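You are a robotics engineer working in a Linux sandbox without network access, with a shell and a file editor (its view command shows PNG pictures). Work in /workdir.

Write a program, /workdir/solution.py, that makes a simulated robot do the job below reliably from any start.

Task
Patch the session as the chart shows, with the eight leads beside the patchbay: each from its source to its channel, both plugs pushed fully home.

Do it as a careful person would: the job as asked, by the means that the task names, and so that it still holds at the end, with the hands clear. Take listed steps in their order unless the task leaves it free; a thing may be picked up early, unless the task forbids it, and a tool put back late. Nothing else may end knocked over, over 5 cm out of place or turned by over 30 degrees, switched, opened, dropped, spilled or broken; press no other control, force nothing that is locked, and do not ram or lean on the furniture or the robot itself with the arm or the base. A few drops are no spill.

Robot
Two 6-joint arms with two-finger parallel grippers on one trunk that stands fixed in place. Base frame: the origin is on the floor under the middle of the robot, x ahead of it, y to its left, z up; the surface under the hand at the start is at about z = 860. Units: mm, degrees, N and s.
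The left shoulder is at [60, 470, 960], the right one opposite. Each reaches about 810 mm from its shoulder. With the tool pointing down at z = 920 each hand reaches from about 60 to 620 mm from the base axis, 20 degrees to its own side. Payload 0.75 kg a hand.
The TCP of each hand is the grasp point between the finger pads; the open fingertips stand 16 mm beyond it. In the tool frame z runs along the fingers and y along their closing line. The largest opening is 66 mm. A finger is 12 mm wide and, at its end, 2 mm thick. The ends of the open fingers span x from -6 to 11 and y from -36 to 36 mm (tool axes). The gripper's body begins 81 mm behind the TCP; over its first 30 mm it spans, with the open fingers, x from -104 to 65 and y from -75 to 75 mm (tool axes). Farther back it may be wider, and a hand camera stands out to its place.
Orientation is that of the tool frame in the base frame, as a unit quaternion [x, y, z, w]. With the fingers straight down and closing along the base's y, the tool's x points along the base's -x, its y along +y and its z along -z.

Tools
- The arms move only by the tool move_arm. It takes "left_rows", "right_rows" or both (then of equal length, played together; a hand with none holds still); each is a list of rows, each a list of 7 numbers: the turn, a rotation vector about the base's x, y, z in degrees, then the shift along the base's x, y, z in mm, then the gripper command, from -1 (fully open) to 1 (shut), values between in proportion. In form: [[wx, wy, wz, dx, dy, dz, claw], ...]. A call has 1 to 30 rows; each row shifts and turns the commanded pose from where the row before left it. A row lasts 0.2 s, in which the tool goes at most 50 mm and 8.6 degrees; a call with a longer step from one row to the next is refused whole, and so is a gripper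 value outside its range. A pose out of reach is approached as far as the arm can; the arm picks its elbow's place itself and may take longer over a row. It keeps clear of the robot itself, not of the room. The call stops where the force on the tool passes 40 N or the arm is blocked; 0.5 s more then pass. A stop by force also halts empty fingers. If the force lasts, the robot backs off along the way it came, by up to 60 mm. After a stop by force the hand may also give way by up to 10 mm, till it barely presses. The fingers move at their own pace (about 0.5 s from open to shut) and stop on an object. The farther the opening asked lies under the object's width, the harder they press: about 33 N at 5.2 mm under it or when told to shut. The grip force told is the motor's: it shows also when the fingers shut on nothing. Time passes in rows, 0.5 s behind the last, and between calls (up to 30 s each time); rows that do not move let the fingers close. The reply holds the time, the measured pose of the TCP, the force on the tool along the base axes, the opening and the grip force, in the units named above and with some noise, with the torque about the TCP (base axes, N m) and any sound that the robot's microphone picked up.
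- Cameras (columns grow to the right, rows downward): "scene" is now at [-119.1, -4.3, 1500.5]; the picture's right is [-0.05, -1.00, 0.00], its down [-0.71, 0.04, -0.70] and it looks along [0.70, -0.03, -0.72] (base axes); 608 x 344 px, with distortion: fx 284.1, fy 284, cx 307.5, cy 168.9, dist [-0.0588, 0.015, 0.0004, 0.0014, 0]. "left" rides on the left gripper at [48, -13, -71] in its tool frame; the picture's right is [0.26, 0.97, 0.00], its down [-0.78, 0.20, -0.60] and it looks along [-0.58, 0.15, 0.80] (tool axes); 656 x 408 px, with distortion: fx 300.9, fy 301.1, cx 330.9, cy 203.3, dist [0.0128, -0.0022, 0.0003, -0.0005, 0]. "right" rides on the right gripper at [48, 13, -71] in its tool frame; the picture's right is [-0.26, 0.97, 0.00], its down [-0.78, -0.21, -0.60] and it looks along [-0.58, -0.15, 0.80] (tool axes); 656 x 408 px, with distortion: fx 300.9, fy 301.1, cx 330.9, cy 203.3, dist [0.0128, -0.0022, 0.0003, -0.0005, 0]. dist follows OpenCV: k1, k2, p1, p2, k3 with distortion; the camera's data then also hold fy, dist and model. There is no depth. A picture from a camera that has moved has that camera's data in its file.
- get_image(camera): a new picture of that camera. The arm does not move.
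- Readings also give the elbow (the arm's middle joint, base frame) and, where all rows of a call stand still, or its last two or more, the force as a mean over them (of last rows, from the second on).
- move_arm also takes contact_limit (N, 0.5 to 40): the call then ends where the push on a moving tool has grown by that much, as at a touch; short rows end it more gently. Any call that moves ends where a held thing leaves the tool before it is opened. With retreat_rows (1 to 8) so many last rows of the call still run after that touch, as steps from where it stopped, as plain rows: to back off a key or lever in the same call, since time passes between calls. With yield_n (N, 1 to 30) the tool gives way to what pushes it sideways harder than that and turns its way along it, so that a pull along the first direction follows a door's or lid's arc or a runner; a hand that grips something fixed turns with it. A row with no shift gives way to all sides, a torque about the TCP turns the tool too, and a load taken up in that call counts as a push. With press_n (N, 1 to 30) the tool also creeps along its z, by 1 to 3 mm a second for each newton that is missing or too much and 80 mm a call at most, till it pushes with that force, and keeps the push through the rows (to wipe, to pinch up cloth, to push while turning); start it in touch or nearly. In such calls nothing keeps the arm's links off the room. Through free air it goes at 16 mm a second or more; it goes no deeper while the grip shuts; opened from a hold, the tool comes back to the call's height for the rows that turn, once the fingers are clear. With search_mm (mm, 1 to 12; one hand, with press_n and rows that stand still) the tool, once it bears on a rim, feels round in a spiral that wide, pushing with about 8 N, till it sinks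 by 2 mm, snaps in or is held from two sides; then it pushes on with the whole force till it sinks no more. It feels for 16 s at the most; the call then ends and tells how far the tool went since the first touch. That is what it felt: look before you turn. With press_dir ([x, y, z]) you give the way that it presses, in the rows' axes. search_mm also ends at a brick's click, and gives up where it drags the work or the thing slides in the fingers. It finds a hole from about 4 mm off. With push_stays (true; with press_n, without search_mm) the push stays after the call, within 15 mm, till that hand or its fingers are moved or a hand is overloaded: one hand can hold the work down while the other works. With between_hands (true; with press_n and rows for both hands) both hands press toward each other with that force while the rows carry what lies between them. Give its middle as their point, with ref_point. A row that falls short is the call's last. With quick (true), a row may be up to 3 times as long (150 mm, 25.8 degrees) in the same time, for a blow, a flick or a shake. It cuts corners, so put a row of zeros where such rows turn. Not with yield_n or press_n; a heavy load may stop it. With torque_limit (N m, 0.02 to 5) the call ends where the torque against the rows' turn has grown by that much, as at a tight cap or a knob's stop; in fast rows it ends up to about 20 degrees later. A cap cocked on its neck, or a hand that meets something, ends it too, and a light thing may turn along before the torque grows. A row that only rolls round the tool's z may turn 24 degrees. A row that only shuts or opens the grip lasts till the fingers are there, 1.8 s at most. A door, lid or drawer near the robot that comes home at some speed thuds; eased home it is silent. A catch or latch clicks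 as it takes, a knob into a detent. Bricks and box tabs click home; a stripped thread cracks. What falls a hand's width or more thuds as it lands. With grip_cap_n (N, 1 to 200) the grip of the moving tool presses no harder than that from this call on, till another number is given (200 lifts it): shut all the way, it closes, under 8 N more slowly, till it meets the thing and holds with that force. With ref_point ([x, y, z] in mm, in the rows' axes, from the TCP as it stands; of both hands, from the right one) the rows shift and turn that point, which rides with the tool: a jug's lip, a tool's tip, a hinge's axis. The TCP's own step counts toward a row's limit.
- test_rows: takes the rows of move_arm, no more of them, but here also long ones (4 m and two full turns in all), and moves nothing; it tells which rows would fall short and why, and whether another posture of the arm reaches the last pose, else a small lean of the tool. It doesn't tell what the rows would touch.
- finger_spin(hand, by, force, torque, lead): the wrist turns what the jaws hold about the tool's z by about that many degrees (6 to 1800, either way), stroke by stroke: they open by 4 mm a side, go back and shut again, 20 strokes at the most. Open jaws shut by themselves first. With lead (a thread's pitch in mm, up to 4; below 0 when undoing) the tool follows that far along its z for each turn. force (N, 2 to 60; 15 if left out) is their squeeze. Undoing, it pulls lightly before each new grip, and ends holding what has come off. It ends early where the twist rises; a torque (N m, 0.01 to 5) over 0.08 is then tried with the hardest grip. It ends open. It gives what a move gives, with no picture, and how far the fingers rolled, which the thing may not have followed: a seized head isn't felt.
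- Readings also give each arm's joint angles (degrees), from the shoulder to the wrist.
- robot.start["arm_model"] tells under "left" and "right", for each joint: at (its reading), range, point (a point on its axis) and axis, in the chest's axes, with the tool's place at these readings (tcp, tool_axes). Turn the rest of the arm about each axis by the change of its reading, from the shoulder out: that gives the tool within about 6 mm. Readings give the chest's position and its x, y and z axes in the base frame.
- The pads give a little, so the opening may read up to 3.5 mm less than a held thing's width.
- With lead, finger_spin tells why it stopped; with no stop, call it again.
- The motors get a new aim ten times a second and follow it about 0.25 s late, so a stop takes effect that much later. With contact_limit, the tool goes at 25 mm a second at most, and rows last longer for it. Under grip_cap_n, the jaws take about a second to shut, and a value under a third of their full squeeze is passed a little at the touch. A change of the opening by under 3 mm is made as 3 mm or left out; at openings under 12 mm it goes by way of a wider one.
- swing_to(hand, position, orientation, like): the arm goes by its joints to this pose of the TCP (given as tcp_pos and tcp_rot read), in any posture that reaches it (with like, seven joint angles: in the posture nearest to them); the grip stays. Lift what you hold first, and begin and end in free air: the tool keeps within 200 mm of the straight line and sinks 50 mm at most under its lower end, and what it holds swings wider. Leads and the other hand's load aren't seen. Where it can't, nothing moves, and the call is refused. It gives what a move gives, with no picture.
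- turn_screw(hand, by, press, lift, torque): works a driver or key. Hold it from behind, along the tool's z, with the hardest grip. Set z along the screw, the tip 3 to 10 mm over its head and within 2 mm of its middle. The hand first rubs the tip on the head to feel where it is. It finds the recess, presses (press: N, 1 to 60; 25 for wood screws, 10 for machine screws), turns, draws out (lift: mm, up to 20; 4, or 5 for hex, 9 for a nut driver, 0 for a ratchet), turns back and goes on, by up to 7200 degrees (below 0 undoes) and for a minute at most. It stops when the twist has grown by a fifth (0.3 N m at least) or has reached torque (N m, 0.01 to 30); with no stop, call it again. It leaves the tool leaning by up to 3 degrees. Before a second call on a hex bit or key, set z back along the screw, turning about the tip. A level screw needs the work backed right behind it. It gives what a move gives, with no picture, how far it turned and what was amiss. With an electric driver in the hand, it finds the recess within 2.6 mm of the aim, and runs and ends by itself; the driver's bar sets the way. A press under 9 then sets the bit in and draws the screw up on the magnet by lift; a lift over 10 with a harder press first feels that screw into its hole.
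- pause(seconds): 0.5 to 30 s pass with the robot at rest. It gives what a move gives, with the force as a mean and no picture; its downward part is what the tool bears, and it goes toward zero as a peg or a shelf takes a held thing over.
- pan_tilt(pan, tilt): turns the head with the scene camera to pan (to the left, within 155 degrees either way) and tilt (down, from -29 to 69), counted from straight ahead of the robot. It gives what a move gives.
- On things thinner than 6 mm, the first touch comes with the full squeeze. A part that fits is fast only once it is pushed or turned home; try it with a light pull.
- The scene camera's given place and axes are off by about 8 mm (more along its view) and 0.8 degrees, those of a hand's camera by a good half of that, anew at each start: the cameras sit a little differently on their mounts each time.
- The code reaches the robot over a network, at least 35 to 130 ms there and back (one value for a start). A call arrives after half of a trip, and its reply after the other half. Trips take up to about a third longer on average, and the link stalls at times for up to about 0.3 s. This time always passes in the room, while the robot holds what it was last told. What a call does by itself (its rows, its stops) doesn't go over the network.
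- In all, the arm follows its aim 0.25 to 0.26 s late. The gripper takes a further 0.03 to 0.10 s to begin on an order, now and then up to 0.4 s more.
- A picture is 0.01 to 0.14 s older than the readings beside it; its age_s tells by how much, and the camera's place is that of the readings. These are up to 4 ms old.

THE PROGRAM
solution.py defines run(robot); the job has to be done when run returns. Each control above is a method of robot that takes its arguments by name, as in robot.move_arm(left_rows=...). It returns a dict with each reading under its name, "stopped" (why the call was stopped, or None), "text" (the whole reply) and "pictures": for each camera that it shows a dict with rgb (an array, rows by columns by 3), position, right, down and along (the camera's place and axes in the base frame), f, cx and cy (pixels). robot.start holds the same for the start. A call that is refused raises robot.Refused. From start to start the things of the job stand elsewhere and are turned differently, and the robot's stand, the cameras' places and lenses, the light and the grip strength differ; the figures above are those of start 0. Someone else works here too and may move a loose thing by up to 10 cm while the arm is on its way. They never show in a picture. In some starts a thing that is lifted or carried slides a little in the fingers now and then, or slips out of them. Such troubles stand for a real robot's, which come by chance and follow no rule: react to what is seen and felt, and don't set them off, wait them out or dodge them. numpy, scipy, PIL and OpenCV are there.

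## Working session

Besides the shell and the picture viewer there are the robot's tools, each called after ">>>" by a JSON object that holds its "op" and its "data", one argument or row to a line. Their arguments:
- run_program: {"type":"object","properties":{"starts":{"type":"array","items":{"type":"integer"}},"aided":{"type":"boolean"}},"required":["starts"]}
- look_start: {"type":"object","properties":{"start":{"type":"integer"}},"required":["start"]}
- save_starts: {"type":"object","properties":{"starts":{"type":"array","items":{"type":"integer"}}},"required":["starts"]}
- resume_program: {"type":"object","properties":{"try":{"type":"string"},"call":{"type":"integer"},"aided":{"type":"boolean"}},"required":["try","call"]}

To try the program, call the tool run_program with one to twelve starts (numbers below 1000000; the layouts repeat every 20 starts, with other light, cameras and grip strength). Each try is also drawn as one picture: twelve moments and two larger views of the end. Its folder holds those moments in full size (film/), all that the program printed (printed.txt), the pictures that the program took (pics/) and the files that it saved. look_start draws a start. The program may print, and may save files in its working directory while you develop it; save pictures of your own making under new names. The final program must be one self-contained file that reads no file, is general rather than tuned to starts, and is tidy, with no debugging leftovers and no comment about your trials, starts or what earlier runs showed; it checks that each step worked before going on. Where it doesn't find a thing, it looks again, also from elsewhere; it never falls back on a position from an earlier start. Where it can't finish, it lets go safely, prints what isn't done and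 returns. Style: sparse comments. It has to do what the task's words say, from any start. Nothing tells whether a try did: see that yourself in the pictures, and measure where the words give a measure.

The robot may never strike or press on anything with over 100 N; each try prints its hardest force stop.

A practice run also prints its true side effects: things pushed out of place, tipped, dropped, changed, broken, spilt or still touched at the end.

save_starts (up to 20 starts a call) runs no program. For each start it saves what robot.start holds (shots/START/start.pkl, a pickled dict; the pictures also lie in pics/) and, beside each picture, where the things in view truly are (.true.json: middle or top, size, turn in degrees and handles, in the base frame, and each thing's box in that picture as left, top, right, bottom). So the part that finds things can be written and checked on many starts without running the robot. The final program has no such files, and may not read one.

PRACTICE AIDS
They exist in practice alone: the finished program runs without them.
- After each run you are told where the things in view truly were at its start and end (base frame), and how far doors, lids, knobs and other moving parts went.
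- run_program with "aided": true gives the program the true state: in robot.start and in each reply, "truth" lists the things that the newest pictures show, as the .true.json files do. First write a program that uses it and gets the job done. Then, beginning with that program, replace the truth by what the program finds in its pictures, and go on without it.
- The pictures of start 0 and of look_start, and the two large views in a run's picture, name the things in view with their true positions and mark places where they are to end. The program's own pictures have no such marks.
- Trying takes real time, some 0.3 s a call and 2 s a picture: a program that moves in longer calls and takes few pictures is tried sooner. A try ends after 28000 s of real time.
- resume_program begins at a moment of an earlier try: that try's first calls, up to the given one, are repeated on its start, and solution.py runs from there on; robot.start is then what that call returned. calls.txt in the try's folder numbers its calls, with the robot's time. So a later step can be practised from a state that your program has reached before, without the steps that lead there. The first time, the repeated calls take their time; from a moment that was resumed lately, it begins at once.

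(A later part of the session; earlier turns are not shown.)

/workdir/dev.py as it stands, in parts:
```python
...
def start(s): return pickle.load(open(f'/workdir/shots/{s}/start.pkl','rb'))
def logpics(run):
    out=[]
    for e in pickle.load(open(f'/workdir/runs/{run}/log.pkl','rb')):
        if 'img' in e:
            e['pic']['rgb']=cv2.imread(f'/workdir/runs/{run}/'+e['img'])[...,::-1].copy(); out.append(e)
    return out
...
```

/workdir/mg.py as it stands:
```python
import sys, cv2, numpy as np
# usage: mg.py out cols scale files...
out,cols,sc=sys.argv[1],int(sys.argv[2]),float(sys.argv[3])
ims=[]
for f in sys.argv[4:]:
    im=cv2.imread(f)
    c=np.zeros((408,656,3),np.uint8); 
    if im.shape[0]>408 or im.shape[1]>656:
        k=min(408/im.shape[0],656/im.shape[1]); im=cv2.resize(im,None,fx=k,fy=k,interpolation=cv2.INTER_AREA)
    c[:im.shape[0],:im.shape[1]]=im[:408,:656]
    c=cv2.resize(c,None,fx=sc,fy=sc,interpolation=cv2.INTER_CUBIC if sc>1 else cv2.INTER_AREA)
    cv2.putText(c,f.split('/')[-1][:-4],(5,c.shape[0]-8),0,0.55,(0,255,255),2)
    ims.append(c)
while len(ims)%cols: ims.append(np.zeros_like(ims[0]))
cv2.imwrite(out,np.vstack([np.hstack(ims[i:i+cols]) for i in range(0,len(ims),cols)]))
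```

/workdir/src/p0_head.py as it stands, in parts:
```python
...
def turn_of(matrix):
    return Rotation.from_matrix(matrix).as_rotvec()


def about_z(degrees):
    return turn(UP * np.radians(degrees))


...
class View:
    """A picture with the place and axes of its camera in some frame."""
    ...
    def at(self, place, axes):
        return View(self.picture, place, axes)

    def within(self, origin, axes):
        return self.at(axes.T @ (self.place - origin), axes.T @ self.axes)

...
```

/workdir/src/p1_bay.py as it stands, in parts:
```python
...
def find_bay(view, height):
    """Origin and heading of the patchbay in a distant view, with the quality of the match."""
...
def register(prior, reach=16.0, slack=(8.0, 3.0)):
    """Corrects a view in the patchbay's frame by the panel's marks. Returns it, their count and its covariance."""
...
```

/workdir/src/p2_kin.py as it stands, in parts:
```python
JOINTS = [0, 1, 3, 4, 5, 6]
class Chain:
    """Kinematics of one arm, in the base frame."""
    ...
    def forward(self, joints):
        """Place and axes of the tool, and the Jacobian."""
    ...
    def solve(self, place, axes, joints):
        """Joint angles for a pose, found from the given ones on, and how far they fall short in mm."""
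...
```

```bash
cd /workdir; cat > t5.py <<'EOF'
from dev import *
SH={(0,'left'):[.5,-1.3,-2.1],(0,'right'):[0,3,2.7],(1,'left'):[8.3,2.4,-6.3],(1,'right'):[2,-1,-.6],(17,'left'):[4.4,.85,-7.2],(17,'right'):[-3.7,1,8.1]}
DATA={}
for s in (0,1,17):
    st=start(s); o,yaw,q=find_bay(View(st['pictures']['scene']),910); L=logpics(f'010_start{s}')
    for h in ('left','right'):
        K=Chain(st['arm_model'][h],np.array(st['chest position']),st['chest axes'])
        m=View(st['pictures'][h]).within(np.array(st[h+'_tcp_pos']),Rotation.from_quat(st[h+'_tcp_rot']).as_matrix())
        rows=[]
        for e in L:
            if f'_{h[0]}_p' not in e['img']: continue
            v=View(e['pic']); A=v.axes@m.axes.T; p=v.place-A@m.place
            q=K.solve(p,A,np.radians(np.array(e['r'][h+'_joint angles'])[JOINTS]))[0]
            mp=m.place+SH[s,h]
            prior=v.at(p+A@mp,v.axes).within(o,about_z(yaw))
            r=register(prior,28,(15,4))
            if r is None: print('none'); continue
            B=r[0].axes@m.axes.T; b=r[0].place-B@mp
            e6=np.r_[about_z(yaw)@b+o-p,np.degrees(turn_of(about_z(yaw)@B@A.T))]
            print(s,h[0],np.degrees(q).round(),r[1],e6,np.sqrt(np.diag(r[2]))[[0,2,3]])
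            rows.append((q,b,B))
        DATA[s,h]=(K,rows,o,yaw)
        def res(x,rows=rows):
            out=[]
            for q,b,B in rows:
                p,A,_=K.forward(q+np.radians(x[:6])); Z=about_z(yaw+x[9])
                out.append(np.r_[Z.T@(p-o-x[6:9])-b,np.degrees(turn_of(Z.T@A@B.T))*2])
            return np.r_[np.ravel(out),x[:6]/3,x[6:9]/10,x[9]/1.5]
        f=least_squares(res,np.zeros(10)); R=f.fun[:-10].reshape(-1,6); R[:,3:]/=2
        print('  fit',f.x,'rms',R.std(0),'max',np.abs(R).max(0))
pickle.dump({k:v[1:] for k,v in DATA.items()},open('reg.pkl','wb'))
EOF
python t5.py; python mg.py v/a.png 3 1 runs/010_start0/im/*shape.png runs/010_start0/im/0{05,11,17}_l_p.png
```

```text
0 l [48.  4. 81.  1. 95. 28.] 25 [19.03 -5.7  -0.11  0.81 -0.7   4.22] [1.65 1.07 0.47]
0 l [ 46.  -5. 110.   4.  48.  -6.] 30 [16.95 -7.58  0.48 -0.28  0.9   3.14] [0.59 0.51 0.22]
0 l [ 46.   4. 103. -15.  49.  33.] 9 [17.78 -7.64  1.58 -1.1  -0.1   3.07] [2.38 1.68 0.42]
0 l [ 39.  21.  68.   8. 104.  29.] 5 [14.29 -0.78 -1.44 -0.2  -2.49  4.04] [7.26 1.65 4.07]
0 l [38. 15. 78.  9. 92. 68.] 8 [17.6  -4.05 -1.01  1.48 -0.63  3.89] [3.37 0.71 1.22]
none
0 l [ 36.   6.  87.  12.  82. 115.] 10 [15.56 -2.25 -1.42  0.79 -0.32  3.89] [3.73 1.21 2.57]
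none
0 l [ 41.  12.  79.   1.  89. -28.] 30 [16.8  -6.65  0.39  1.31 -0.72  4.13] [1.37 0.6  0.24]
0 l [ 47.  14.  78.  -7.  96. -52.] 46 [16.61 -6.85  0.43  1.13 -1.65  4.05] [0.72 0.55 0.19]
0 l [ 45.  -5. 110.   5.  48.  -8.] 28 [16.94 -7.45  0.86 -0.23  0.93  3.15] [0.6  0.53 0.24]
  fit [-0.57  1.01 -1.98 -1.2   0.76  3.57 -6.61  7.06  3.3   0.12] rms [1.14 1.58 0.55 0.7  0.56 0.18] max [2.52 3.28 0.85 1.96 1.34 0.4 ]
0 r [ 55.  17.  64.   0. 100.  35.] 26 [16.12 -5.05  0.2   0.78  1.82  2.93] [1.43 1.17 0.47]
0 r [54.  6. 98. -1. 50.  4.] 29 [16.29 -5.42  1.65 -0.1   0.56  1.74] [0.53 0.49 0.22]
0 r [ 54.  14.  89. -17.  54.  40.] 15 [17.42 -6.87 -0.24 -0.47  1.18  1.71] [1.09 0.95 0.33]
0 r [ 45.  34.  47.   9. 111.  38.] 15 [16.88 -6.17  0.6   1.96  1.64  2.87] [2.91 0.87 0.74]
0 r [45. 26. 61.  9. 96. 76.] 9 [18.16 -7.16  1.01  1.74  1.78  2.75] [3.1  0.66 1.05]
none
0 r [ 44.  16.  73.  11.  84. 124.] 8 [15.38 -7.72  1.67  0.93  0.71  2.64] [4.76 1.13 2.84]
0 r [48. 22. 62.  0. 97. 58.] 9 [16.27 -6.99 -1.2   1.33  1.21  2.92] [4.88 2.53 1.  ]
0 r [ 48.  24.  62.   1.  95. -21.] 31 [13.79 -3.51  0.68  0.96  1.33  2.76] [1.45 0.7  0.22]
0 r [ 53.  27.  57.  -6. 104. -47.] 49 [12.05 -4.15 -0.84  0.87  1.91  2.78] [0.64 0.51 0.17]
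0 r [53.  6. 98. -1. 50.  3.] 28 [16.3  -5.16  1.69 -0.09  0.54  1.72] [0.53 0.49 0.22]
  fit [-1.64  1.35 -1.33  1.8   0.29 -3.25 -4.03  4.69 -4.24 -0.97] rms [1.44 1.38 0.57 0.17 0.24 0.08] max [2.64 2.36 1.42 0.37 0.56 0.13]
1 l [61.  9. 75.  0. 97. 41.] 32 [  3.65 -10.32  -1.14  -1.39  -1.25   0.15] [1.31 1.11 0.36]
1 l [ 61.  -2. 106.  -5.  49.  13.] 38 [  1.81 -11.17   3.83  -1.67  -0.61  -0.26] [0.49 0.5  0.17]
1 l [ 60.   7.  99. -21.  54.  48.] 8 [  0.19 -17.98   3.98   0.84  -1.28   1.95] [2.03 2.   0.37]
1 l [ 50.  22.  65.  10. 104.  41.] 18 [ 5.4  -9.68 -3.03 -0.85 -1.55  0.52] [1.94 0.87 0.6 ]
1 l [49. 16. 75.  9. 91. 79.] 12 [ 5.55 -7.7  -1.19 -1.07 -1.27  0.45] [2.91 1.   0.86]
none
1 l [ 48.   8.  85.  10.  81. 128.] 11 [ 3.   -5.83 -0.56 -1.1  -1.52  0.45] [3.96 0.61 2.17]
1 l [53. 13. 75.  0. 92. 63.] 13 [ 5.51 -9.27 -0.67 -1.3  -1.43  0.13] [4.06 2.31 0.52]
1 l [ 53.  15.  75.   2.  90. -16.] 32 [  3.28 -12.96  -0.29  -0.98  -1.44   0.26] [1.34 0.74 0.23]
1 l [ 58.  18.  71.  -5. 100. -41.] 47 [  1.35 -12.82  -2.24  -1.06  -1.63  -0.02] [0.7  0.6  0.19]
1 l [ 60.  -2. 106.  -5.  49.  12.] 37 [  1.89 -11.24   3.81  -1.66  -0.62  -0.28] [0.49 0.5  0.17]
  fit [ 0.62  1.52 -2.21 -0.67 -0.95  0.89  1.85 -1.47  0.9  -0.06] rms [1.3  2.45 0.67 0.78 0.17 0.73] max [2.14 4.9  1.38 2.31 0.39 2.26]
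1 r [56. -2. 88.  0. 94. 36.] 27 [ 1.86 -1.99  0.79  0.12  0.62 -0.64] [1.5  1.22 0.47]
1 r [ 55. -11. 117.  -2.  47.   6.] 32 [ 2.06 -1.09  1.94 -0.12  0.27 -0.92] [0.58 0.47 0.2 ]
1 r [ 55.  -2. 111. -20.  49.  44.] 14 [ 3.61 -3.98  1.14 -0.1   0.77 -0.98] [1.33 1.04 0.33]
1 r [44. 13. 80.  8. 99. 34.] 14 [ 1.76 -3.31  0.87  0.23  0.77 -0.66] [2.58 1.11 0.88]
1 r [44.  8. 87.  9. 88. 73.] 9 [ 2.82 -5.17  0.52  0.63  1.37 -0.62] [4.07 1.06 0.98]
none
1 r [ 42.  -1.  95.  11.  80. 121.] 9 [-1.3  -5.93  0.    0.48  0.41 -0.58] [4.45 0.93 2.87]
1 r [47.  3. 88. -0. 89. 58.] 11 [ 1.72 -4.7  -0.73  0.49  0.65 -0.57] [4.44 2.3  0.88]
1 r [ 48.   5.  89.   1.  86. -22.] 36 [ 0.62 -0.88  1.13  0.01  0.49 -0.71] [0.97 0.6  0.2 ]
1 r [ 54.   8.  87.  -6.  94. -46.] 48 [-1.04 -0.36  0.4  -0.01  0.46 -0.74] [0.69 0.56 0.19]
1 r [ 54. -11. 116.  -2.  47.   5.] 32 [ 1.98 -1.26  1.78 -0.12  0.28 -0.85] [0.57 0.46 0.2 ]
  fit [-0.98  1.16 -1.92  0.55  1.04 -0.89  4.29  3.97  1.72  0.59] rms [1.3  1.49 0.77 0.17 0.31 0.11] max [2.61 2.74 1.39 0.31 0.86 0.3 ]
17 l [ 54.  25.  52.   1. 104.  34.] 30 [ -4.46 -10.81  -1.05  -0.62  -1.96  -2.38] [1.19 1.08 0.37]
17 l [53. 11. 90. -0. 52.  3.] 14 [ -7.99 -10.33  11.3    1.58  -0.47  -1.09] [1.13 1.24 0.54]
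17 l [ 53.  21.  80. -17.  57.  39.] 21 [ -5.86 -13.85   3.83  -0.09  -1.76  -3.25] [1.06 1.02 0.22]
17 l [ 45.  52.  13.  11. 126.  40.] 22 [ -4.32 -12.24  -1.64  -0.84  -2.07  -1.96] [1.72 0.73 0.5 ]
17 l [ 45.  35.  46.   9. 102.  77.] 11 [-3.58 -9.43 -2.08 -0.48 -1.81 -2.2 ] [2.64 1.01 0.64]
none
17 l [ 44.  24.  62.  11.  88. 125.] 9 [-4.87 -6.47 -1.6  -0.78 -2.01 -2.25] [4.22 0.98 3.34]
17 l [ 48.  30.  48.   0. 102.  58.] 10 [-0.33 27.63  1.09 -0.19 -1.07 -2.36] [4.46 3.06 1.09]
17 l [ 48.  33.  46.   1. 102. -21.] 35 [ -5.93 -12.94  -0.78  -0.38  -2.09  -2.4 ] [1.01 0.72 0.22]
17 l [ 52.  37.  40.  -6. 111. -49.] 47 [ -7.79 -12.7   -1.45  -0.58  -1.93  -2.6 ] [0.7  0.57 0.19]
17 l [52. 12. 89.  0. 52.  2.] 13 [-10.84 -13.34  12.2    2.84  -1.     0.28] [1.11 1.1  0.39]
  fit [  0.83   2.79  -1.72  -1.26  -2.41  -2.38  10.63  -7.44 -16.49  -1.03] rms [ 2.35 11.77  2.73  0.91  0.87  1.  ] max [ 4.69 34.73  5.24  2.38  2.19  2.53]
17 r [43.  3. 82.  0. 95. 23.] 31 [-14.46   6.38   2.28   5.54  -0.41  -3.75] [1.15 1.07 0.35]
17 r [ 40.  -5. 110.   8.  48. -14.] 5 [-1.65 24.03  4.12 -1.59 -1.55 -2.98] [2.11 1.2  0.61]
17 r [ 41.   4. 103. -13.  47.  27.] 4 [-14.06  12.93   5.15  -2.61   0.25  -1.66] [3.74 3.95 0.76]
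17 r [ 35.  22.  66.   6. 105.  26.] 20 [-12.07   3.18  -0.27   4.88  -0.94  -4.37] [1.64 0.71 0.45]
17 r [34. 16. 76.  8. 93. 64.] 6 [-10.46   6.99   2.4    2.32  -1.01  -4.52] [3.37 2.14 4.69]
none
17 r [ 31.   8.  84.  13.  84. 110.] 9 [-10.77   1.07   5.45   4.04  -1.01  -4.89] [4.66 0.83 2.7 ]
17 r [37. 11. 77. -0. 92. 47.] 8 [-13.81 -34.27   5.26   4.78  -0.71  -4.12] [5.36 4.   1.45]
17 r [ 37.  13.  78.   1.  89. -33.] 5 [ 4.59 14.23  5.69  1.14  6.11 -0.99] [4.38 1.64 0.81]
17 r [ 43.  14.  78.  -7.  95. -57.] 51 [-18.02   6.35  -0.99   5.26  -0.75  -3.65] [0.57 0.46 0.15]
17 r [ 39.  -4. 110.   8.  49. -14.] 5 [-2.4  -2.12 -0.8   1.18 -2.24 -1.8 ] [1.87 1.26 0.64]
  fit [-2.3   0.76 -4.81  1.71  2.5  -3.08 14.99 -5.77 17.69  3.74] rms [ 6.22 14.17  2.76  2.29  2.09  1.67] max [15.   36.33  6.43  3.44  6.47  2.58]
```

View /workdir/v/a.png

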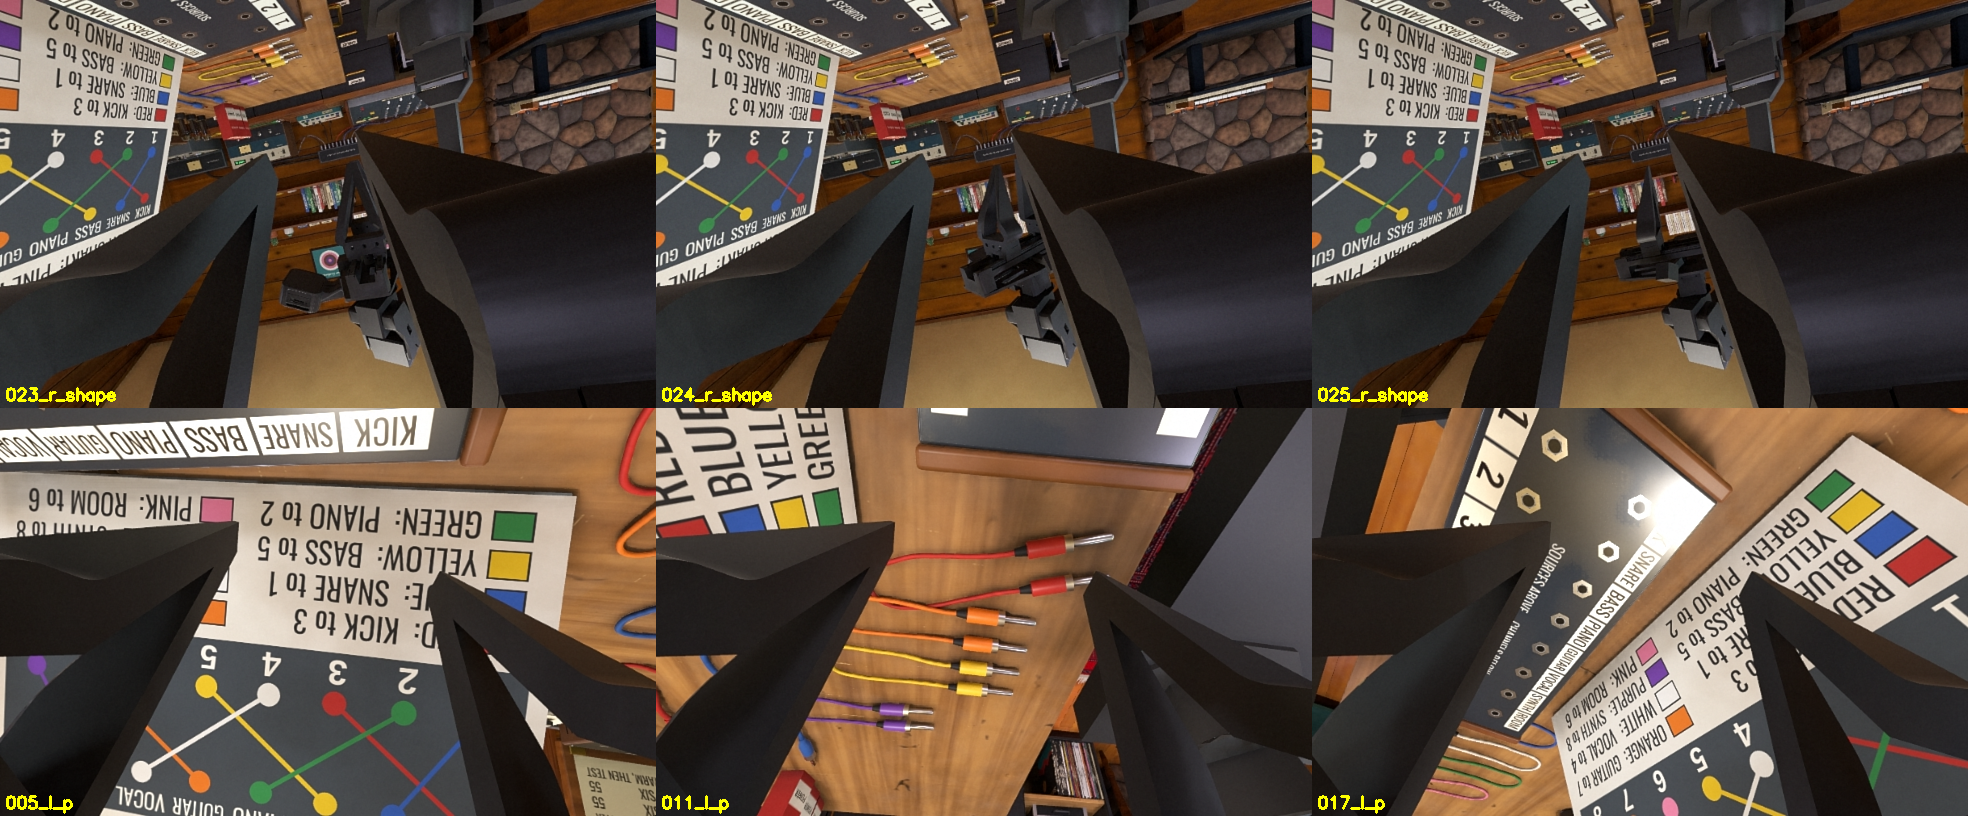

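```bash
cd /workdir && ls && wc -l src/*.py xlib.py dev.py && cat src/p0_head.py src/p1_bay.py
```

```text
col.pkl
crop.py
dev.py
e.py
geo.py
kin.py
mg.py
mont.py
pics
reg.pkl
runs
shots
solution.py
src
start0
t1.py
t2.py
t3.py
t4.py
t5.py
tr.py
v
xlib.py
   97 src/p0_head.py
  112 src/p1_bay.py
   41 src/p2_kin.py
  140 src/p3_see.py
   57 xlib.py
   21 dev.py
  468 total
"""Patches eight leads into a desk patchbay as its chart shows."""
import cv2
import numpy as np
from scipy.optimize import least_squares
from scipy.spatial.transform import Rotation

UP = np.array([0.0, 0.0, 1.0])


def unit(v):
    return np.asarray(v, float) / np.linalg.norm(v)


def turn(vector):
    return Rotation.from_rotvec(vector).as_matrix()


def turn_of(matrix):
    return Rotation.from_matrix(matrix).as_rotvec()


def about_z(degrees):
    return turn(UP * np.radians(degrees))


def heading(v):
    return float(np.degrees(np.arctan2(v[1], v[0])))


def wrap(degrees):
    return (degrees + 180.0) % 360.0 - 180.0


class View:
    """A picture with the place and axes of its camera in some frame."""

    def __init__(self, picture, place=None, axes=None):
        self.picture = picture
        self.rgb = picture["rgb"]
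        self.place = np.array(picture["position"] if place is None else place, float)
        given = np.array([picture["right"], picture["down"], picture["along"]], float).T
        self.axes = Rotation.from_matrix(given).as_matrix() if axes is None else axes
        self.focal = np.array([picture["f"], picture.get("fy", picture["f"])])
        self.centre = np.array([picture["cx"], picture["cy"]])
        self.dist = np.array(picture.get("dist", np.zeros(5)), float)

    def at(self, place, axes):
        return View(self.picture, place, axes)

    def within(self, origin, axes):
        return self.at(axes.T @ (self.place - origin), axes.T @ self.axes)

    def project(self, points):
        q = (np.asarray(points, float) - self.place) @ self.axes
        depth = np.maximum(q[..., 2], 1.0)
        x, y = q[..., 0] / depth, q[..., 1] / depth
        r2 = np.minimum(x * x + y * y, 3.0)
        k1, k2, p1, p2, k3 = self.dist
        gain = 1 + r2 * (k1 + r2 * (k2 + r2 * k3))
        u = x * gain + 2 * p1 * x * y + p2 * (r2 + 2 * x * x)
        v = y * gain + 2 * p2 * x * y + p1 * (r2 + 2 * y * y)
        return np.stack([u, v], -1) * self.focal + self.centre

    def ray(self, pixel):
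        matrix = np.array([[self.focal[0], 0, self.centre[0]], [0, self.focal[1], self.centre[1]], [0, 0, 1]])
        x, y = cv2.undistortPoints(np.array(pixel, float).reshape(1, 1, 2), matrix, self.dist).ravel()
        return unit(self.axes @ [x, y, 1.0])

    def shows(self, pixels, margin=1):
        rows, columns = self.rgb.shape[:2]
        return np.all((pixels >= margin) & (pixels <= np.array([columns, rows]) - 1 - margin), -1)

    def sample(self, image, points):
        """Values of the image at a 2-D array of points, and which of them are in view."""
        pixels = self.project(points).astype(np.float32)
        values = cv2.remap(image, pixels[..., 0], pixels[..., 1], cv2.INTER_LINEAR, borderMode=cv2.BORDER_REPLICATE)
        return values, self.shows(pixels)

    def grey(self):
        return self.rgb.astype(np.float32).mean(2)


def grid(origin, first, second, half_first, half_second, step):
    a = np.arange(-round(half_first / step), round(half_first / step) + 1) * step
    b = np.arange(-round(half_second / step), round(half_second / step) + 1) * step
    return np.asarray(origin, float) + a[:, None, None] * np.asarray(first) + b[None, :, None] * np.asarray(second)


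def peak(score):
    """Row and column of the highest value, to a fraction of a cell."""
    i, j = np.unravel_index(np.argmax(score), score.shape)
    place = [float(i), float(j)]
    for axis, (line, k) in enumerate(((score[:, j], i), (score[i], j))):
        if 0 < k < len(line) - 1:
            place[axis] += 0.5 * (line[k - 1] - line[k + 1]) / min(line[k - 1] - 2 * line[k] + line[k + 1], -1e-6)
    return np.array(place), float(score[i, j])


# The patchbay, in its own frame: origin amid the jacks on the panel, x to the back, y to the left.
PITCH, ROW, BAY_HALF, BAY_HEIGHT = 38.0, 30.0, np.array([70.0, 175.0]), 50.0
LABEL_ROWS, LABEL_HALF, NUT_TOP = ((45.85, 63.15), (-64.55, -44.75)), 18.0, 0.3
EX, EY = np.array([1.0, 0.0, 0.0]), np.array([0.0, 1.0, 0.0])


def jack(row, number):
    return np.array([ROW if row == "source" else -ROW, (4.5 - number) * PITCH, NUT_TOP])


def panel_drawing(points, soft):
    """Brightness of the panel at these points, with edges blurred over `soft` mm."""
    x, y = points[..., 0], points[..., 1]

    def inside(depth):
        return np.clip(0.5 + depth / soft, 0, 1)

    across = (y + 4 * PITCH) % PITCH - PITCH / 2
    in_row = inside(4 * PITCH - np.abs(y))
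    label = sum(inside(x - low) * inside(high - x) for low, high in LABEL_ROWS) * inside(LABEL_HALF - np.abs(across))
    along = np.abs(x) - ROW
    hexagon = np.maximum(np.abs(across), 0.5 * np.abs(across) + 0.866 * np.abs(along))
    nut = inside(7.0 - hexagon) * inside(np.hypot(along, across) - 3.8)
    return ((label + 0.6 * nut) * in_row).astype(np.float32)


def panel_marks():
    """Points of the panel that can be matched, each with the half size of its patch."""
    marks = [(jack(row, n), 9.5, 9.5) for row in ("source", "channel") for n in range(1, 9)]
    for low, high in LABEL_ROWS:
        for k in range(-4, 5):
            marks += [(np.array([x, k * PITCH, 0.0]), 4.0, 5.0) for x in (low, high)]
    return marks


def find_bay(view, height):
    """Origin and heading of the patchbay in a distant view, with the quality of the match."""
    step, best = 3.0, (None, 0.0, -1.0)
    drawing = panel_drawing(grid([0, 0, 0], EX, EY, 69, 165, step), 6.0)
    middle = np.array([380.0, 0.0, height])
    for yaw in range(-20, 21, 2):
        axes = about_z(yaw)
        image, _ = view.sample(view.rgb.min(2).astype(np.float32), grid(middle, axes[:, 0], axes[:, 1], 300, 540, step))
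        score = cv2.matchTemplate(image, drawing, cv2.TM_CCOEFF_NORMED)
        place, quality = peak(score)
        if quality > best[2]:
            offset = (place - (np.array(score.shape) - 1) / 2) * step
            best = (middle + axes[:, :2] @ offset, float(yaw), quality)
    return best


def match_marks(view, grey, reach, step):
    """Correlation map of each mark that the view shows, over shifts of up to `reach` mm."""
    maps = []
    for point, half_x, half_y in panel_marks():
        sight = point - view.place
        distance = np.linalg.norm(sight)
        corners = point + np.array([[a * half_x, b * half_y, 0] for a in (-1, 1) for b in (-1, 1)])
        if not view.shows(view.project(corners)).all() or -sight[2] < 0.25 * distance:
            continue
        soft = max(2 * step, 2.0 * distance / view.focal[0])
        patch = panel_drawing(grid(point, EX, EY, half_x, half_y, step), soft)
        cells = (np.array(patch.shape) - 1) // 2 + round(reach / step)
        image, _ = view.sample(grey, grid(point, EX, EY, cells[0] * step, cells[1] * step, step))
        contrast = cv2.matchTemplate(image, patch - patch.mean(), cv2.TM_CCORR) / (patch.var() * patch.size)
        maps.append((point, cv2.matchTemplate(image, patch, cv2.TM_CCOEFF_NORMED) * np.clip(contrast / 25, 0, 1)))
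    return maps


def fit_view(view, prior, points, pixels, slack):
    """The view moved so that the points fall on their pixels; `slack` bounds it to the prior in mm and degrees."""
    def moved(x):
        return view.at(view.place + x[:3], turn(x[3:] / 100) @ view.axes)

    def errors(x):
        trial = moved(x)
        miss = (trial.project(points) - pixels) / 0.7
        size = np.linalg.norm(miss, axis=1, keepdims=True) + 1e-9
        miss *= np.sqrt(4 * np.log1p(size ** 2 / 4)) / size
        return np.r_[miss.ravel(), (trial.place - prior.place) / slack[0],
                     np.degrees(turn_of(trial.axes @ prior.axes.T)) / slack[1]]

    result = least_squares(errors, np.zeros(6), max_nfev=30)
    fitted = moved(result.x)
    good = np.linalg.norm(fitted.project(points) - pixels, axis=1) < 2.0
    return fitted, good, np.linalg.inv(result.jac.T @ result.jac)


def register(prior, reach=16.0, slack=(8.0, 3.0)):
    """Corrects a view in the patchbay's frame by the panel's marks. Returns it, their count and its covariance."""
    grey, view = prior.grey(), prior
    maps = match_marks(view, grey, reach, 1.0)
    if len(maps) < 4:
        return None
    votes = sum(cv2.dilate(np.clip(m, 0, 1) ** 3, np.ones((3, 3))) for _, m in maps)
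    shift = peak(cv2.GaussianBlur(votes, (0, 0), 1.5))[0] - round(reach)
    view = view.at(view.place - np.r_[shift, 0], view.axes)
    for span, step in ((7.0, 0.5), (3.0, 0.5), (1.5, 0.25)):
        points, pixels = [], []
        for point, score in match_marks(view, grey, span, step):
            place, quality = peak(score)
            offset = place * step - span
            if quality > 0.68 and np.abs(offset).max() < span - step:
                points.append(point)
                pixels.append(view.project(point + np.r_[offset, 0]))
        if len(points) < 4:
            return None
        view, good, covariance = fit_view(view, prior, np.array(points), np.array(pixels), slack)
    view.marks = (np.array(points), np.array(pixels), good)
    return (view, int(good.sum()), covariance) if good.sum() >= 4 else None
```

```bash
cd /workdir && cat src/p2_kin.py src/p3_see.py xlib.py dev.py
```

```text
JOINTS = [0, 1, 3, 4, 5, 6]


class Chain:
    """Kinematics of one arm, in the base frame."""

    def __init__(self, model, chest, chest_axes):
        frame = np.array(chest_axes, float).T
        self.zero = np.radians(np.array(model["at"])[JOINTS])
        self.limits = np.radians(np.array(model["range"])[JOINTS])
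        self.points = np.array(model["point"])[JOINTS] @ frame.T + chest
        self.axes = [unit(frame @ axis) for axis in np.array(model["axis"])[JOINTS]]
        self.tcp = frame @ model["tcp"] + chest
        self.tool = Rotation.from_matrix(frame @ np.array(model["tool_axes"]).T).as_matrix()

    def forward(self, joints):
        """Place and axes of the tool, and the Jacobian."""
        spin, shift, points, axes = np.eye(3), np.zeros(3), [], []
        for point, axis, angle in zip(self.points, self.axes, joints - self.zero):
            points.append(spin @ point + shift)
            axes.append(spin @ axis)
            step = cv2.Rodrigues(axis * angle)[0]
            shift = shift + spin @ (point - step @ point)
            spin = spin @ step
        place = spin @ self.tcp + shift
        return place, spin @ self.tool, np.vstack([np.cross(axes, place - np.array(points)).T, np.array(axes).T])

    def solve(self, place, axes, joints):
        """Joint angles for a pose, found from the given ones on, and how far they fall short in mm."""
        scale = np.array([1, 1, 1, 200, 200, 200])
        for _ in range(40):
            now, now_axes, jacobian = self.forward(joints)
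            miss = np.r_[place - now, cv2.Rodrigues(axes @ now_axes.T)[0].ravel()] * scale
            if np.linalg.norm(miss) < 0.01:
                break
            jacobian = jacobian * scale[:, None]
            step = np.linalg.solve(jacobian.T @ jacobian + 25 * np.eye(6), jacobian.T @ miss)
            joints = np.clip(joints + step * min(1, 0.4 / np.abs(step).max()), *self.limits.T)
        return joints, float(np.linalg.norm(miss))


def mount_shift(views, gap):
    """How far the camera truly sits from its given place, from views of the open fingers in the tool's frame."""
    view, pixels = views[0], []
    image = np.log(np.max([v.rgb.max(2) for v in views], 0).astype(np.float32) + 20)
    corners = np.array([[11.0, -gap / 2, 16.0], [11.0, gap / 2, 16.0]])
    cells = np.stack(np.meshgrid(np.arange(-18, 19), np.arange(-18, 19)), -1)
    for corner, side in zip(corners, (-1, 1)):
        at, *rays = view.project(corner + np.array([[0, 0, 0], [-11, 0, 0], [19, side * 16, -61]]))
        wedge = np.ones(cells.shape[:2], np.float32)
        for edge, other in (rays, rays[::-1]):
            normal = unit([at[1] - edge[1], edge[0] - at[0]])
            wedge *= np.clip(0.5 + cells @ normal * np.sign(normal @ (other - at)) / 2, 0, 1)
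        u, v = np.round(at).astype(int)
        place, match = peak(cv2.matchTemplate(image[v - 78:v + 79, u - 78:u + 79], -wedge, cv2.TM_CCOEFF_NORMED))
        if match < 0.75:
            return None
        pixels.append(np.array([u, v]) + place[::-1] - 60)
    fit = least_squares(lambda shift: (view.project(corners - shift) - pixels).ravel(), np.zeros(3))
    return fit.x if np.linalg.norm(fit.fun) < 6 and np.linalg.norm(fit.x) < 25 else None


# Log ratios red/green and blue/green of each lead's colour, less those of white under the room's light.
WHITE = np.array([0.1, -0.1], np.float32)
TINTS = {"red": (1.0, -0.12), "orange": (0.59, -0.88), "yellow": (0.16, -1.15), "green": (-0.62, -0.47),
         "blue": (-0.35, 0.58), "purple": (0.41, 0.7), "pink": (0.52, 0.16), "white": (0.0, 0.0)}
# A plug, measured from the middle of its coloured body toward its tip.
TIP, COLLAR, BODY, BOOT = 49.5, 19.5, 13.5, -22.5
SHAFT_RADIUS, COLLAR_RADIUS, RADIUS, BOOT_RADII = 3.2, 6.7, 7.0, (4.4, 2.8)


def log_colours(view):
    return np.log(cv2.GaussianBlur(view.rgb, (0, 0), 0.7).astype(np.float32) + 8)


def likeness(view, colour):
    """How much each pixel looks like this lead, from 0 to 1."""
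    logs, tint = log_colours(view), np.array(TINTS[colour], np.float32)
    chroma = logs[..., [0, 2]] - logs[..., [1]] - WHITE
    if colour == "white":
        return np.exp(-(chroma ** 2).sum(2) / 0.06) * np.clip((logs.mean(2) - 4.2) / 0.5, 0, 1)
    strength = np.clip(chroma @ tint / (tint @ tint), 0.85, 1.2 if colour == "pink" else 1.8)
    miss = ((chroma - strength[..., None] * tint) ** 2).sum(2)
    return np.exp(-miss / (0.075 * strength ** 2)) * np.clip((logs.max(2) - 3.4) / 0.5, 0, 1)


def on_plug(eye, middle, axis, spots):
    """Points for one or many plugs, from spots given along the axis, across the sight and toward the eye."""
    side = np.cross(axis, middle - eye)
    side /= np.linalg.norm(side, axis=-1, keepdims=True)
    return middle[..., None, :] + np.asarray(spots, float) @ np.stack([axis, side, np.cross(axis, side)], -2)


def plug_scores(view, like, middles, axes):
    """How well a plug of the colour fits each of these poses, up to 1."""
    def mean(image, alongs, acrosses, radius):
        spots = [(s, a, np.sqrt(max(radius ** 2 - a * a, 0))) for s in alongs for a in acrosses]
        values, seen = view.sample(image, on_plug(view.place, middles, axes, spots))
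        return (values * seen).mean(1)

    light = log_colours(view).max(2)
    length = np.linspace(-11.5, 11.5, 6)
    body = mean(like, length, (-4.5, 0, 4.5), RADIUS)
    beside = mean(like, length, (-9.5, 9.5), 0)
    ends = mean(like, (16.5,), (-3, 3), COLLAR_RADIUS) + mean(like, (-19,), (-1, 1), 3.5) + mean(like, (28, 36), (0,), 3)
    boot = mean(light, (-18, -20.5), (0,), 3.5)
    darker = np.minimum(mean(light, length, (0,), RADIUS), mean(light, (16.5,), (-4, -2, 0, 2, 4), COLLAR_RADIUS)) - boot
    return body * (0.6 + 0.4 * np.clip(darker / 0.7, -1, 1)) - 0.5 * beside - 0.2 * ends


def plug_edges(from_behind, held):
    """Spots on a plug's outline and rings, and for each the way across its edge."""
    def sides(alongs, radii):
        return [((s, k * r, 0), (0, k, 0)) for s, r in zip(alongs, np.broadcast_to(radii, len(alongs))) for k in (-1, 1)]

    def ring(along, radius, count):
        return [((along, radius * np.sin(a), radius * np.cos(a)), (1, 0, 0)) for a in np.linspace(-0.8, 0.8, count)]

    edges = sides(np.linspace(COLLAR + 7, TIP - 4, 9), SHAFT_RADIUS) + sides((15, 16.5, 18), COLLAR_RADIUS)
    edges += sides(np.linspace(-12, 12, 0 if held else 9), RADIUS)
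    edges += sides((-17, -19, -21), np.interp((17, 19, 21), (BODY, -BOOT), BOOT_RADII))
    edges += ring(BODY, RADIUS, 7) + ring(COLLAR, COLLAR_RADIUS, 5) + ring(TIP, 1.5, 3) + ring(BOOT, BOOT_RADII[1], 3)
    edges += ring(-BODY, BOOT_RADII[0] if from_behind else RADIUS, 5)
    return (np.array(part, float) for part in zip(*edges))


def fit_plug(view, middle, axis, bounds, held=False):
    """Middle and axis of a plug fitted to the picture's edges, and the share of edges found."""
    logs = log_colours(view)
    spots, across = plug_edges(unit(middle - view.place) @ axis > 0.15, held)
    scale = view.focal[0] / np.linalg.norm(middle - view.place)

    def outline(x, offset=0.0):
        return view.project(on_plug(view.place, x[:3], unit(x[3:]), spots + across * offset))

    x = np.r_[middle, axis * 40]
    for span in (2.5, 1.6, 1.0, 0.7):
        pixels = outline(x)
        normals = outline(x, 1.0) - pixels
        normals /= np.linalg.norm(normals, axis=1, keepdims=True)
        reach = max(span * scale, 1.5)
        steps = np.arange(-round(4 * reach) - 3, round(4 * reach) + 4) / 4
        lines = (pixels[:, None] + normals[:, None] * steps[:, None]).astype(np.float32)
        values = cv2.remap(logs, lines[..., 0], lines[..., 1], cv2.INTER_CUBIC, borderMode=cv2.BORDER_REPLICATE)
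        change = values[:, 6:] - values[:, :-6]
        slope = np.linalg.norm(change - 0.4 * change.mean(2, keepdims=True), axis=2)
        best = np.argmax(slope * np.exp(-(steps[3:-3] / reach) ** 2), 1)
        weight = np.clip(slope[np.arange(len(best)), best] / 0.15, 0, 1) ** 2 * view.shows(pixels, 3)
        found = pixels + normals * steps[3:-3][best, None]

        def errors(x):
            miss = ((outline(x) - found) * normals).sum(1) / 0.6
            miss = np.sign(miss) * np.sqrt(weight * 2 * np.log1p(miss ** 2 / 2))
            return np.r_[miss, np.linalg.norm(x[3:]) - 40, bounds(x[:3], unit(x[3:]))]

        x = least_squares(errors, x, max_nfev=12).x
    near = np.abs(((outline(x) - found) * normals).sum(1)) < max(0.35 * scale, 0.8)
    return x[:3], unit(x[3:]), float((weight * near).mean())


def lying_plugs(view, colour, around, half, floor):
    """Plugs of the colour that lie about a point on a level at height `floor`: middle, axis and quality, best first."""
    like, plugs = likeness(view, colour), []
    points = grid([around[0], around[1], floor + RADIUS], EX, EY, half, half, 1.5)
    flat, seen = view.sample(like, points)
    solid = cv2.GaussianBlur(cv2.erode(flat * seen, np.ones((5, 5))), (0, 0), 3)
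    spots = np.argwhere((solid == cv2.dilate(solid, np.ones((9, 9)))) & (solid > 0.15))
    yaws = np.radians(np.arange(0, 360, 9))
    for i, j in sorted(spots, key=lambda spot: -solid[tuple(spot)])[:24]:
        middles = np.repeat(grid(points[i, j], EX, EY, 6, 6, 1.5).reshape(-1, 3), len(yaws), 0)
        axes = np.resize(np.c_[np.cos(yaws), np.sin(yaws), 0 * yaws], middles.shape)
        scores = plug_scores(view, like, middles, axes)
        best = np.argmax(scores)
        if scores[best] < 0.3 or any(np.linalg.norm(middles[best] - other[0]) < 10 for other in plugs):
            continue
        middle, axis, edges = fit_plug(view, middles[best], axes[best],
                                       lambda m, a: [(m[2] - floor - RADIUS) / 5, a[2] / 0.05])
        plugs.append((middle, axis, plug_scores(view, like, middle[None], axis[None])[0], edges))
    return sorted(plugs, key=lambda plug: -plug[2] * plug[3])
import time, pickle, os, json
import numpy as np, cv2
from scipy.spatial.transform import Rotation as Rot
np.set_printoptions(precision=1, suppress=True, linewidth=200)
DOWN=Rot.from_quat([0,1,0,0])
def ori(yaw=0,pitch=0):
    return Rot.from_euler('z',yaw,degrees=True)*Rot.from_euler('y',pitch,degrees=True)*DOWN
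def claw(gap): return float(np.clip(1-2*gap/66,-1,1))
class X:
    def __init__(s,robot):
        s.robot=robot; s.r=robot.start; s.n=0; s.log=[]
        s.cmd={h:s.pose(h) for h in ('left','right')}
        s.g={h:(1 if s.r[h+'_grip_force']>5 else claw(s.r[h+'_finger_gap'])) for h in s.cmd}
    def pose(s,h): return np.array(s.r[h+'_tcp_pos']), Rot.from_quat(s.r[h+'_tcp_rot'])
    def call(s,h,rows,**kw):
        r=s.robot.move_arm(**{h+'_rows':[[float(v) for v in w] for w in rows]},**kw); s.r=r; s.n+=1
        p,R=s.cmd[h]
        for w in rows: p=p+np.array(w[3:6]); R=Rot.from_rotvec(w[:3],degrees=True)*R
        s.cmd[h]=(p,R); s.g[h]=rows[-1][6]
        q,Q=s.pose(h)
        print(s.n,h,'at',q,'err',q-p,(Q*R.inv()).as_rotvec(degrees=True),'F',r[h+'_contact_force'],'gap',r[h+'_finger_gap'],r[h+'_grip_force'],'t',r['clock'],r['stopped'],flush=True)
        extra={k:v for k,v in r.items() if k not in s.robot.start and 'mean force' not in k and 'allow' not in k}
        if extra: print('   ',extra)
        if r['stopped'] or np.linalg.norm(q-p)>20:
            print('   TEXT',[l for l in r['text'].split('\n') if not l.startswith(('left_','right_','chest','head'))]); s.cmd[h]=(q,Q)
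        s.log.append(dict(h=h,rows=rows,kw=kw,cmd=(p,R.as_quat()),r={k:v for k,v in r.items() if k!='pictures'}))
        return r
    def go(s,h,p,R=None,gap=None,v=35,hold=0,**kw):
        p0,R0=s.cmd[h]; R=R0 if R is None else R
        g=s.g[h] if gap is None else claw(gap)
        d=np.array(p,float)-p0; w=(R*R0.inv()).as_rotvec(degrees=True)
        n=int(max(np.linalg.norm(d)/v,np.linalg.norm(w)/8))+1
        return s.call(h,[[*(w/n),*(d/n),g]]*n+[[0,0,0,0,0,0,g]]*hold,**kw)
    def by(s,h,d,**kw): return s.go(h,s.cmd[h][0]+np.array(d,float),**kw)
    def img(s,c,tag=''):
        r=s.robot.get_image(camera=c); s.n+=1
        p=r['pictures'][c]; s.truth=r.get('truth')
        os.makedirs('im',exist_ok=True); cv2.imwrite(f'im/{s.n:03d}_{c[0]}_{tag}.png',p['rgb'][...,::-1])
        s.log.append(dict(img=f'im/{s.n:03d}_{c[0]}_{tag}.png',pic={k:v for k,v in p.items() if k!='rgb'},truth=s.truth,r={k:v for k,v in s.r.items() if k!='pictures'}))
        return p
    def show(s,name):
        T=s.truth['things'] if isinstance(s.truth,dict) else s.truth
        for t in T or []:
            if name in t['name']: print('    T',{k:v for k,v in t.items() if k not in('size','box')})
    def save(s): pickle.dump(s.log,open('log.pkl','wb'))
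def ray(p,u):
    K=np.array([[p['f'],0,p['cx']],[0,p['fy'],p['cy']],[0,0,1]])
    n=cv2.undistortPoints(np.array(u,float).reshape(1,1,2),K,np.array(p['dist'],float)).ravel()
    return np.array(p['right'])*n[0]+np.array(p['down'])*n[1]+np.array(p['along'])
def onplane(p,u,z):
    d=ray(p,u); o=np.array(p['position']); return o+d*(z-o[2])/d[2]
def blobs(p,h0,h1,smin=170):
    hsv=cv2.cvtColor(p['rgb'],cv2.COLOR_RGB2HSV)
    m=((hsv[...,0]>=h0)&(hsv[...,0]<=h1)&(hsv[...,1]>smin)&(hsv[...,2]>110)).astype(np.uint8)
    m=cv2.morphologyEx(m,cv2.MORPH_OPEN,cv2.getStructuringElement(cv2.MORPH_ELLIPSE,(13,13)))
    n,l,st,c=cv2.connectedComponentsWithStats(m)
    return [c[i] for i in range(1,n) if st[i,4]>200]
import glob, json, pickle, time, sys
exec(''.join(open(f).read() for f in sorted(glob.glob('/workdir/src/p*.py'))))
np.set_printoptions(precision=2, suppress=True, linewidth=200)
def load(png):
    j=json.load(open(png[:-4]+'.json')); j['rgb']=cv2.imread(png)[...,::-1].copy(); return j
def start(s): return pickle.load(open(f'/workdir/shots/{s}/start.pkl','rb'))
def logpics(run):
    out=[]
    for e in pickle.load(open(f'/workdir/runs/{run}/log.pkl','rb')):
        if 'img' in e:
            e['pic']['rgb']=cv2.imread(f'/workdir/runs/{run}/'+e['img'])[...,::-1].copy(); out.append(e)
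    return out
def tile(ims,cols,path='v/a.png'):
    H=max(i.shape[0] for i in ims); W=max(i.shape[1] for i in ims)
    ims=[np.pad(i,((0,H-i.shape[0]),(0,W-i.shape[1]),(0,0))) for i in ims]
    while len(ims)%cols: ims.append(ims[0]*0)
    cv2.imwrite(path,np.vstack([np.hstack(ims[i:i+cols]) for i in range(0,len(ims),cols)])[...,::-1])
def dot(im,u,c=(0,255,0),r=2): cv2.circle(im,(int(round(u[0]*16)),int(round(u[1]*16))),int(r*16),c,1,cv2.LINE_AA,4)
def draw_plug(im,v,m,a,k=1,c=(0,255,0),off=(0,0)):
    spots,_=plug_edges(unit(m-v.place)@a>0.15,False)
    for u in v.project(on_plug(v.place,m,a,spots)): dot(im,(u-off+.5)*k-.5,c,0.7)
```

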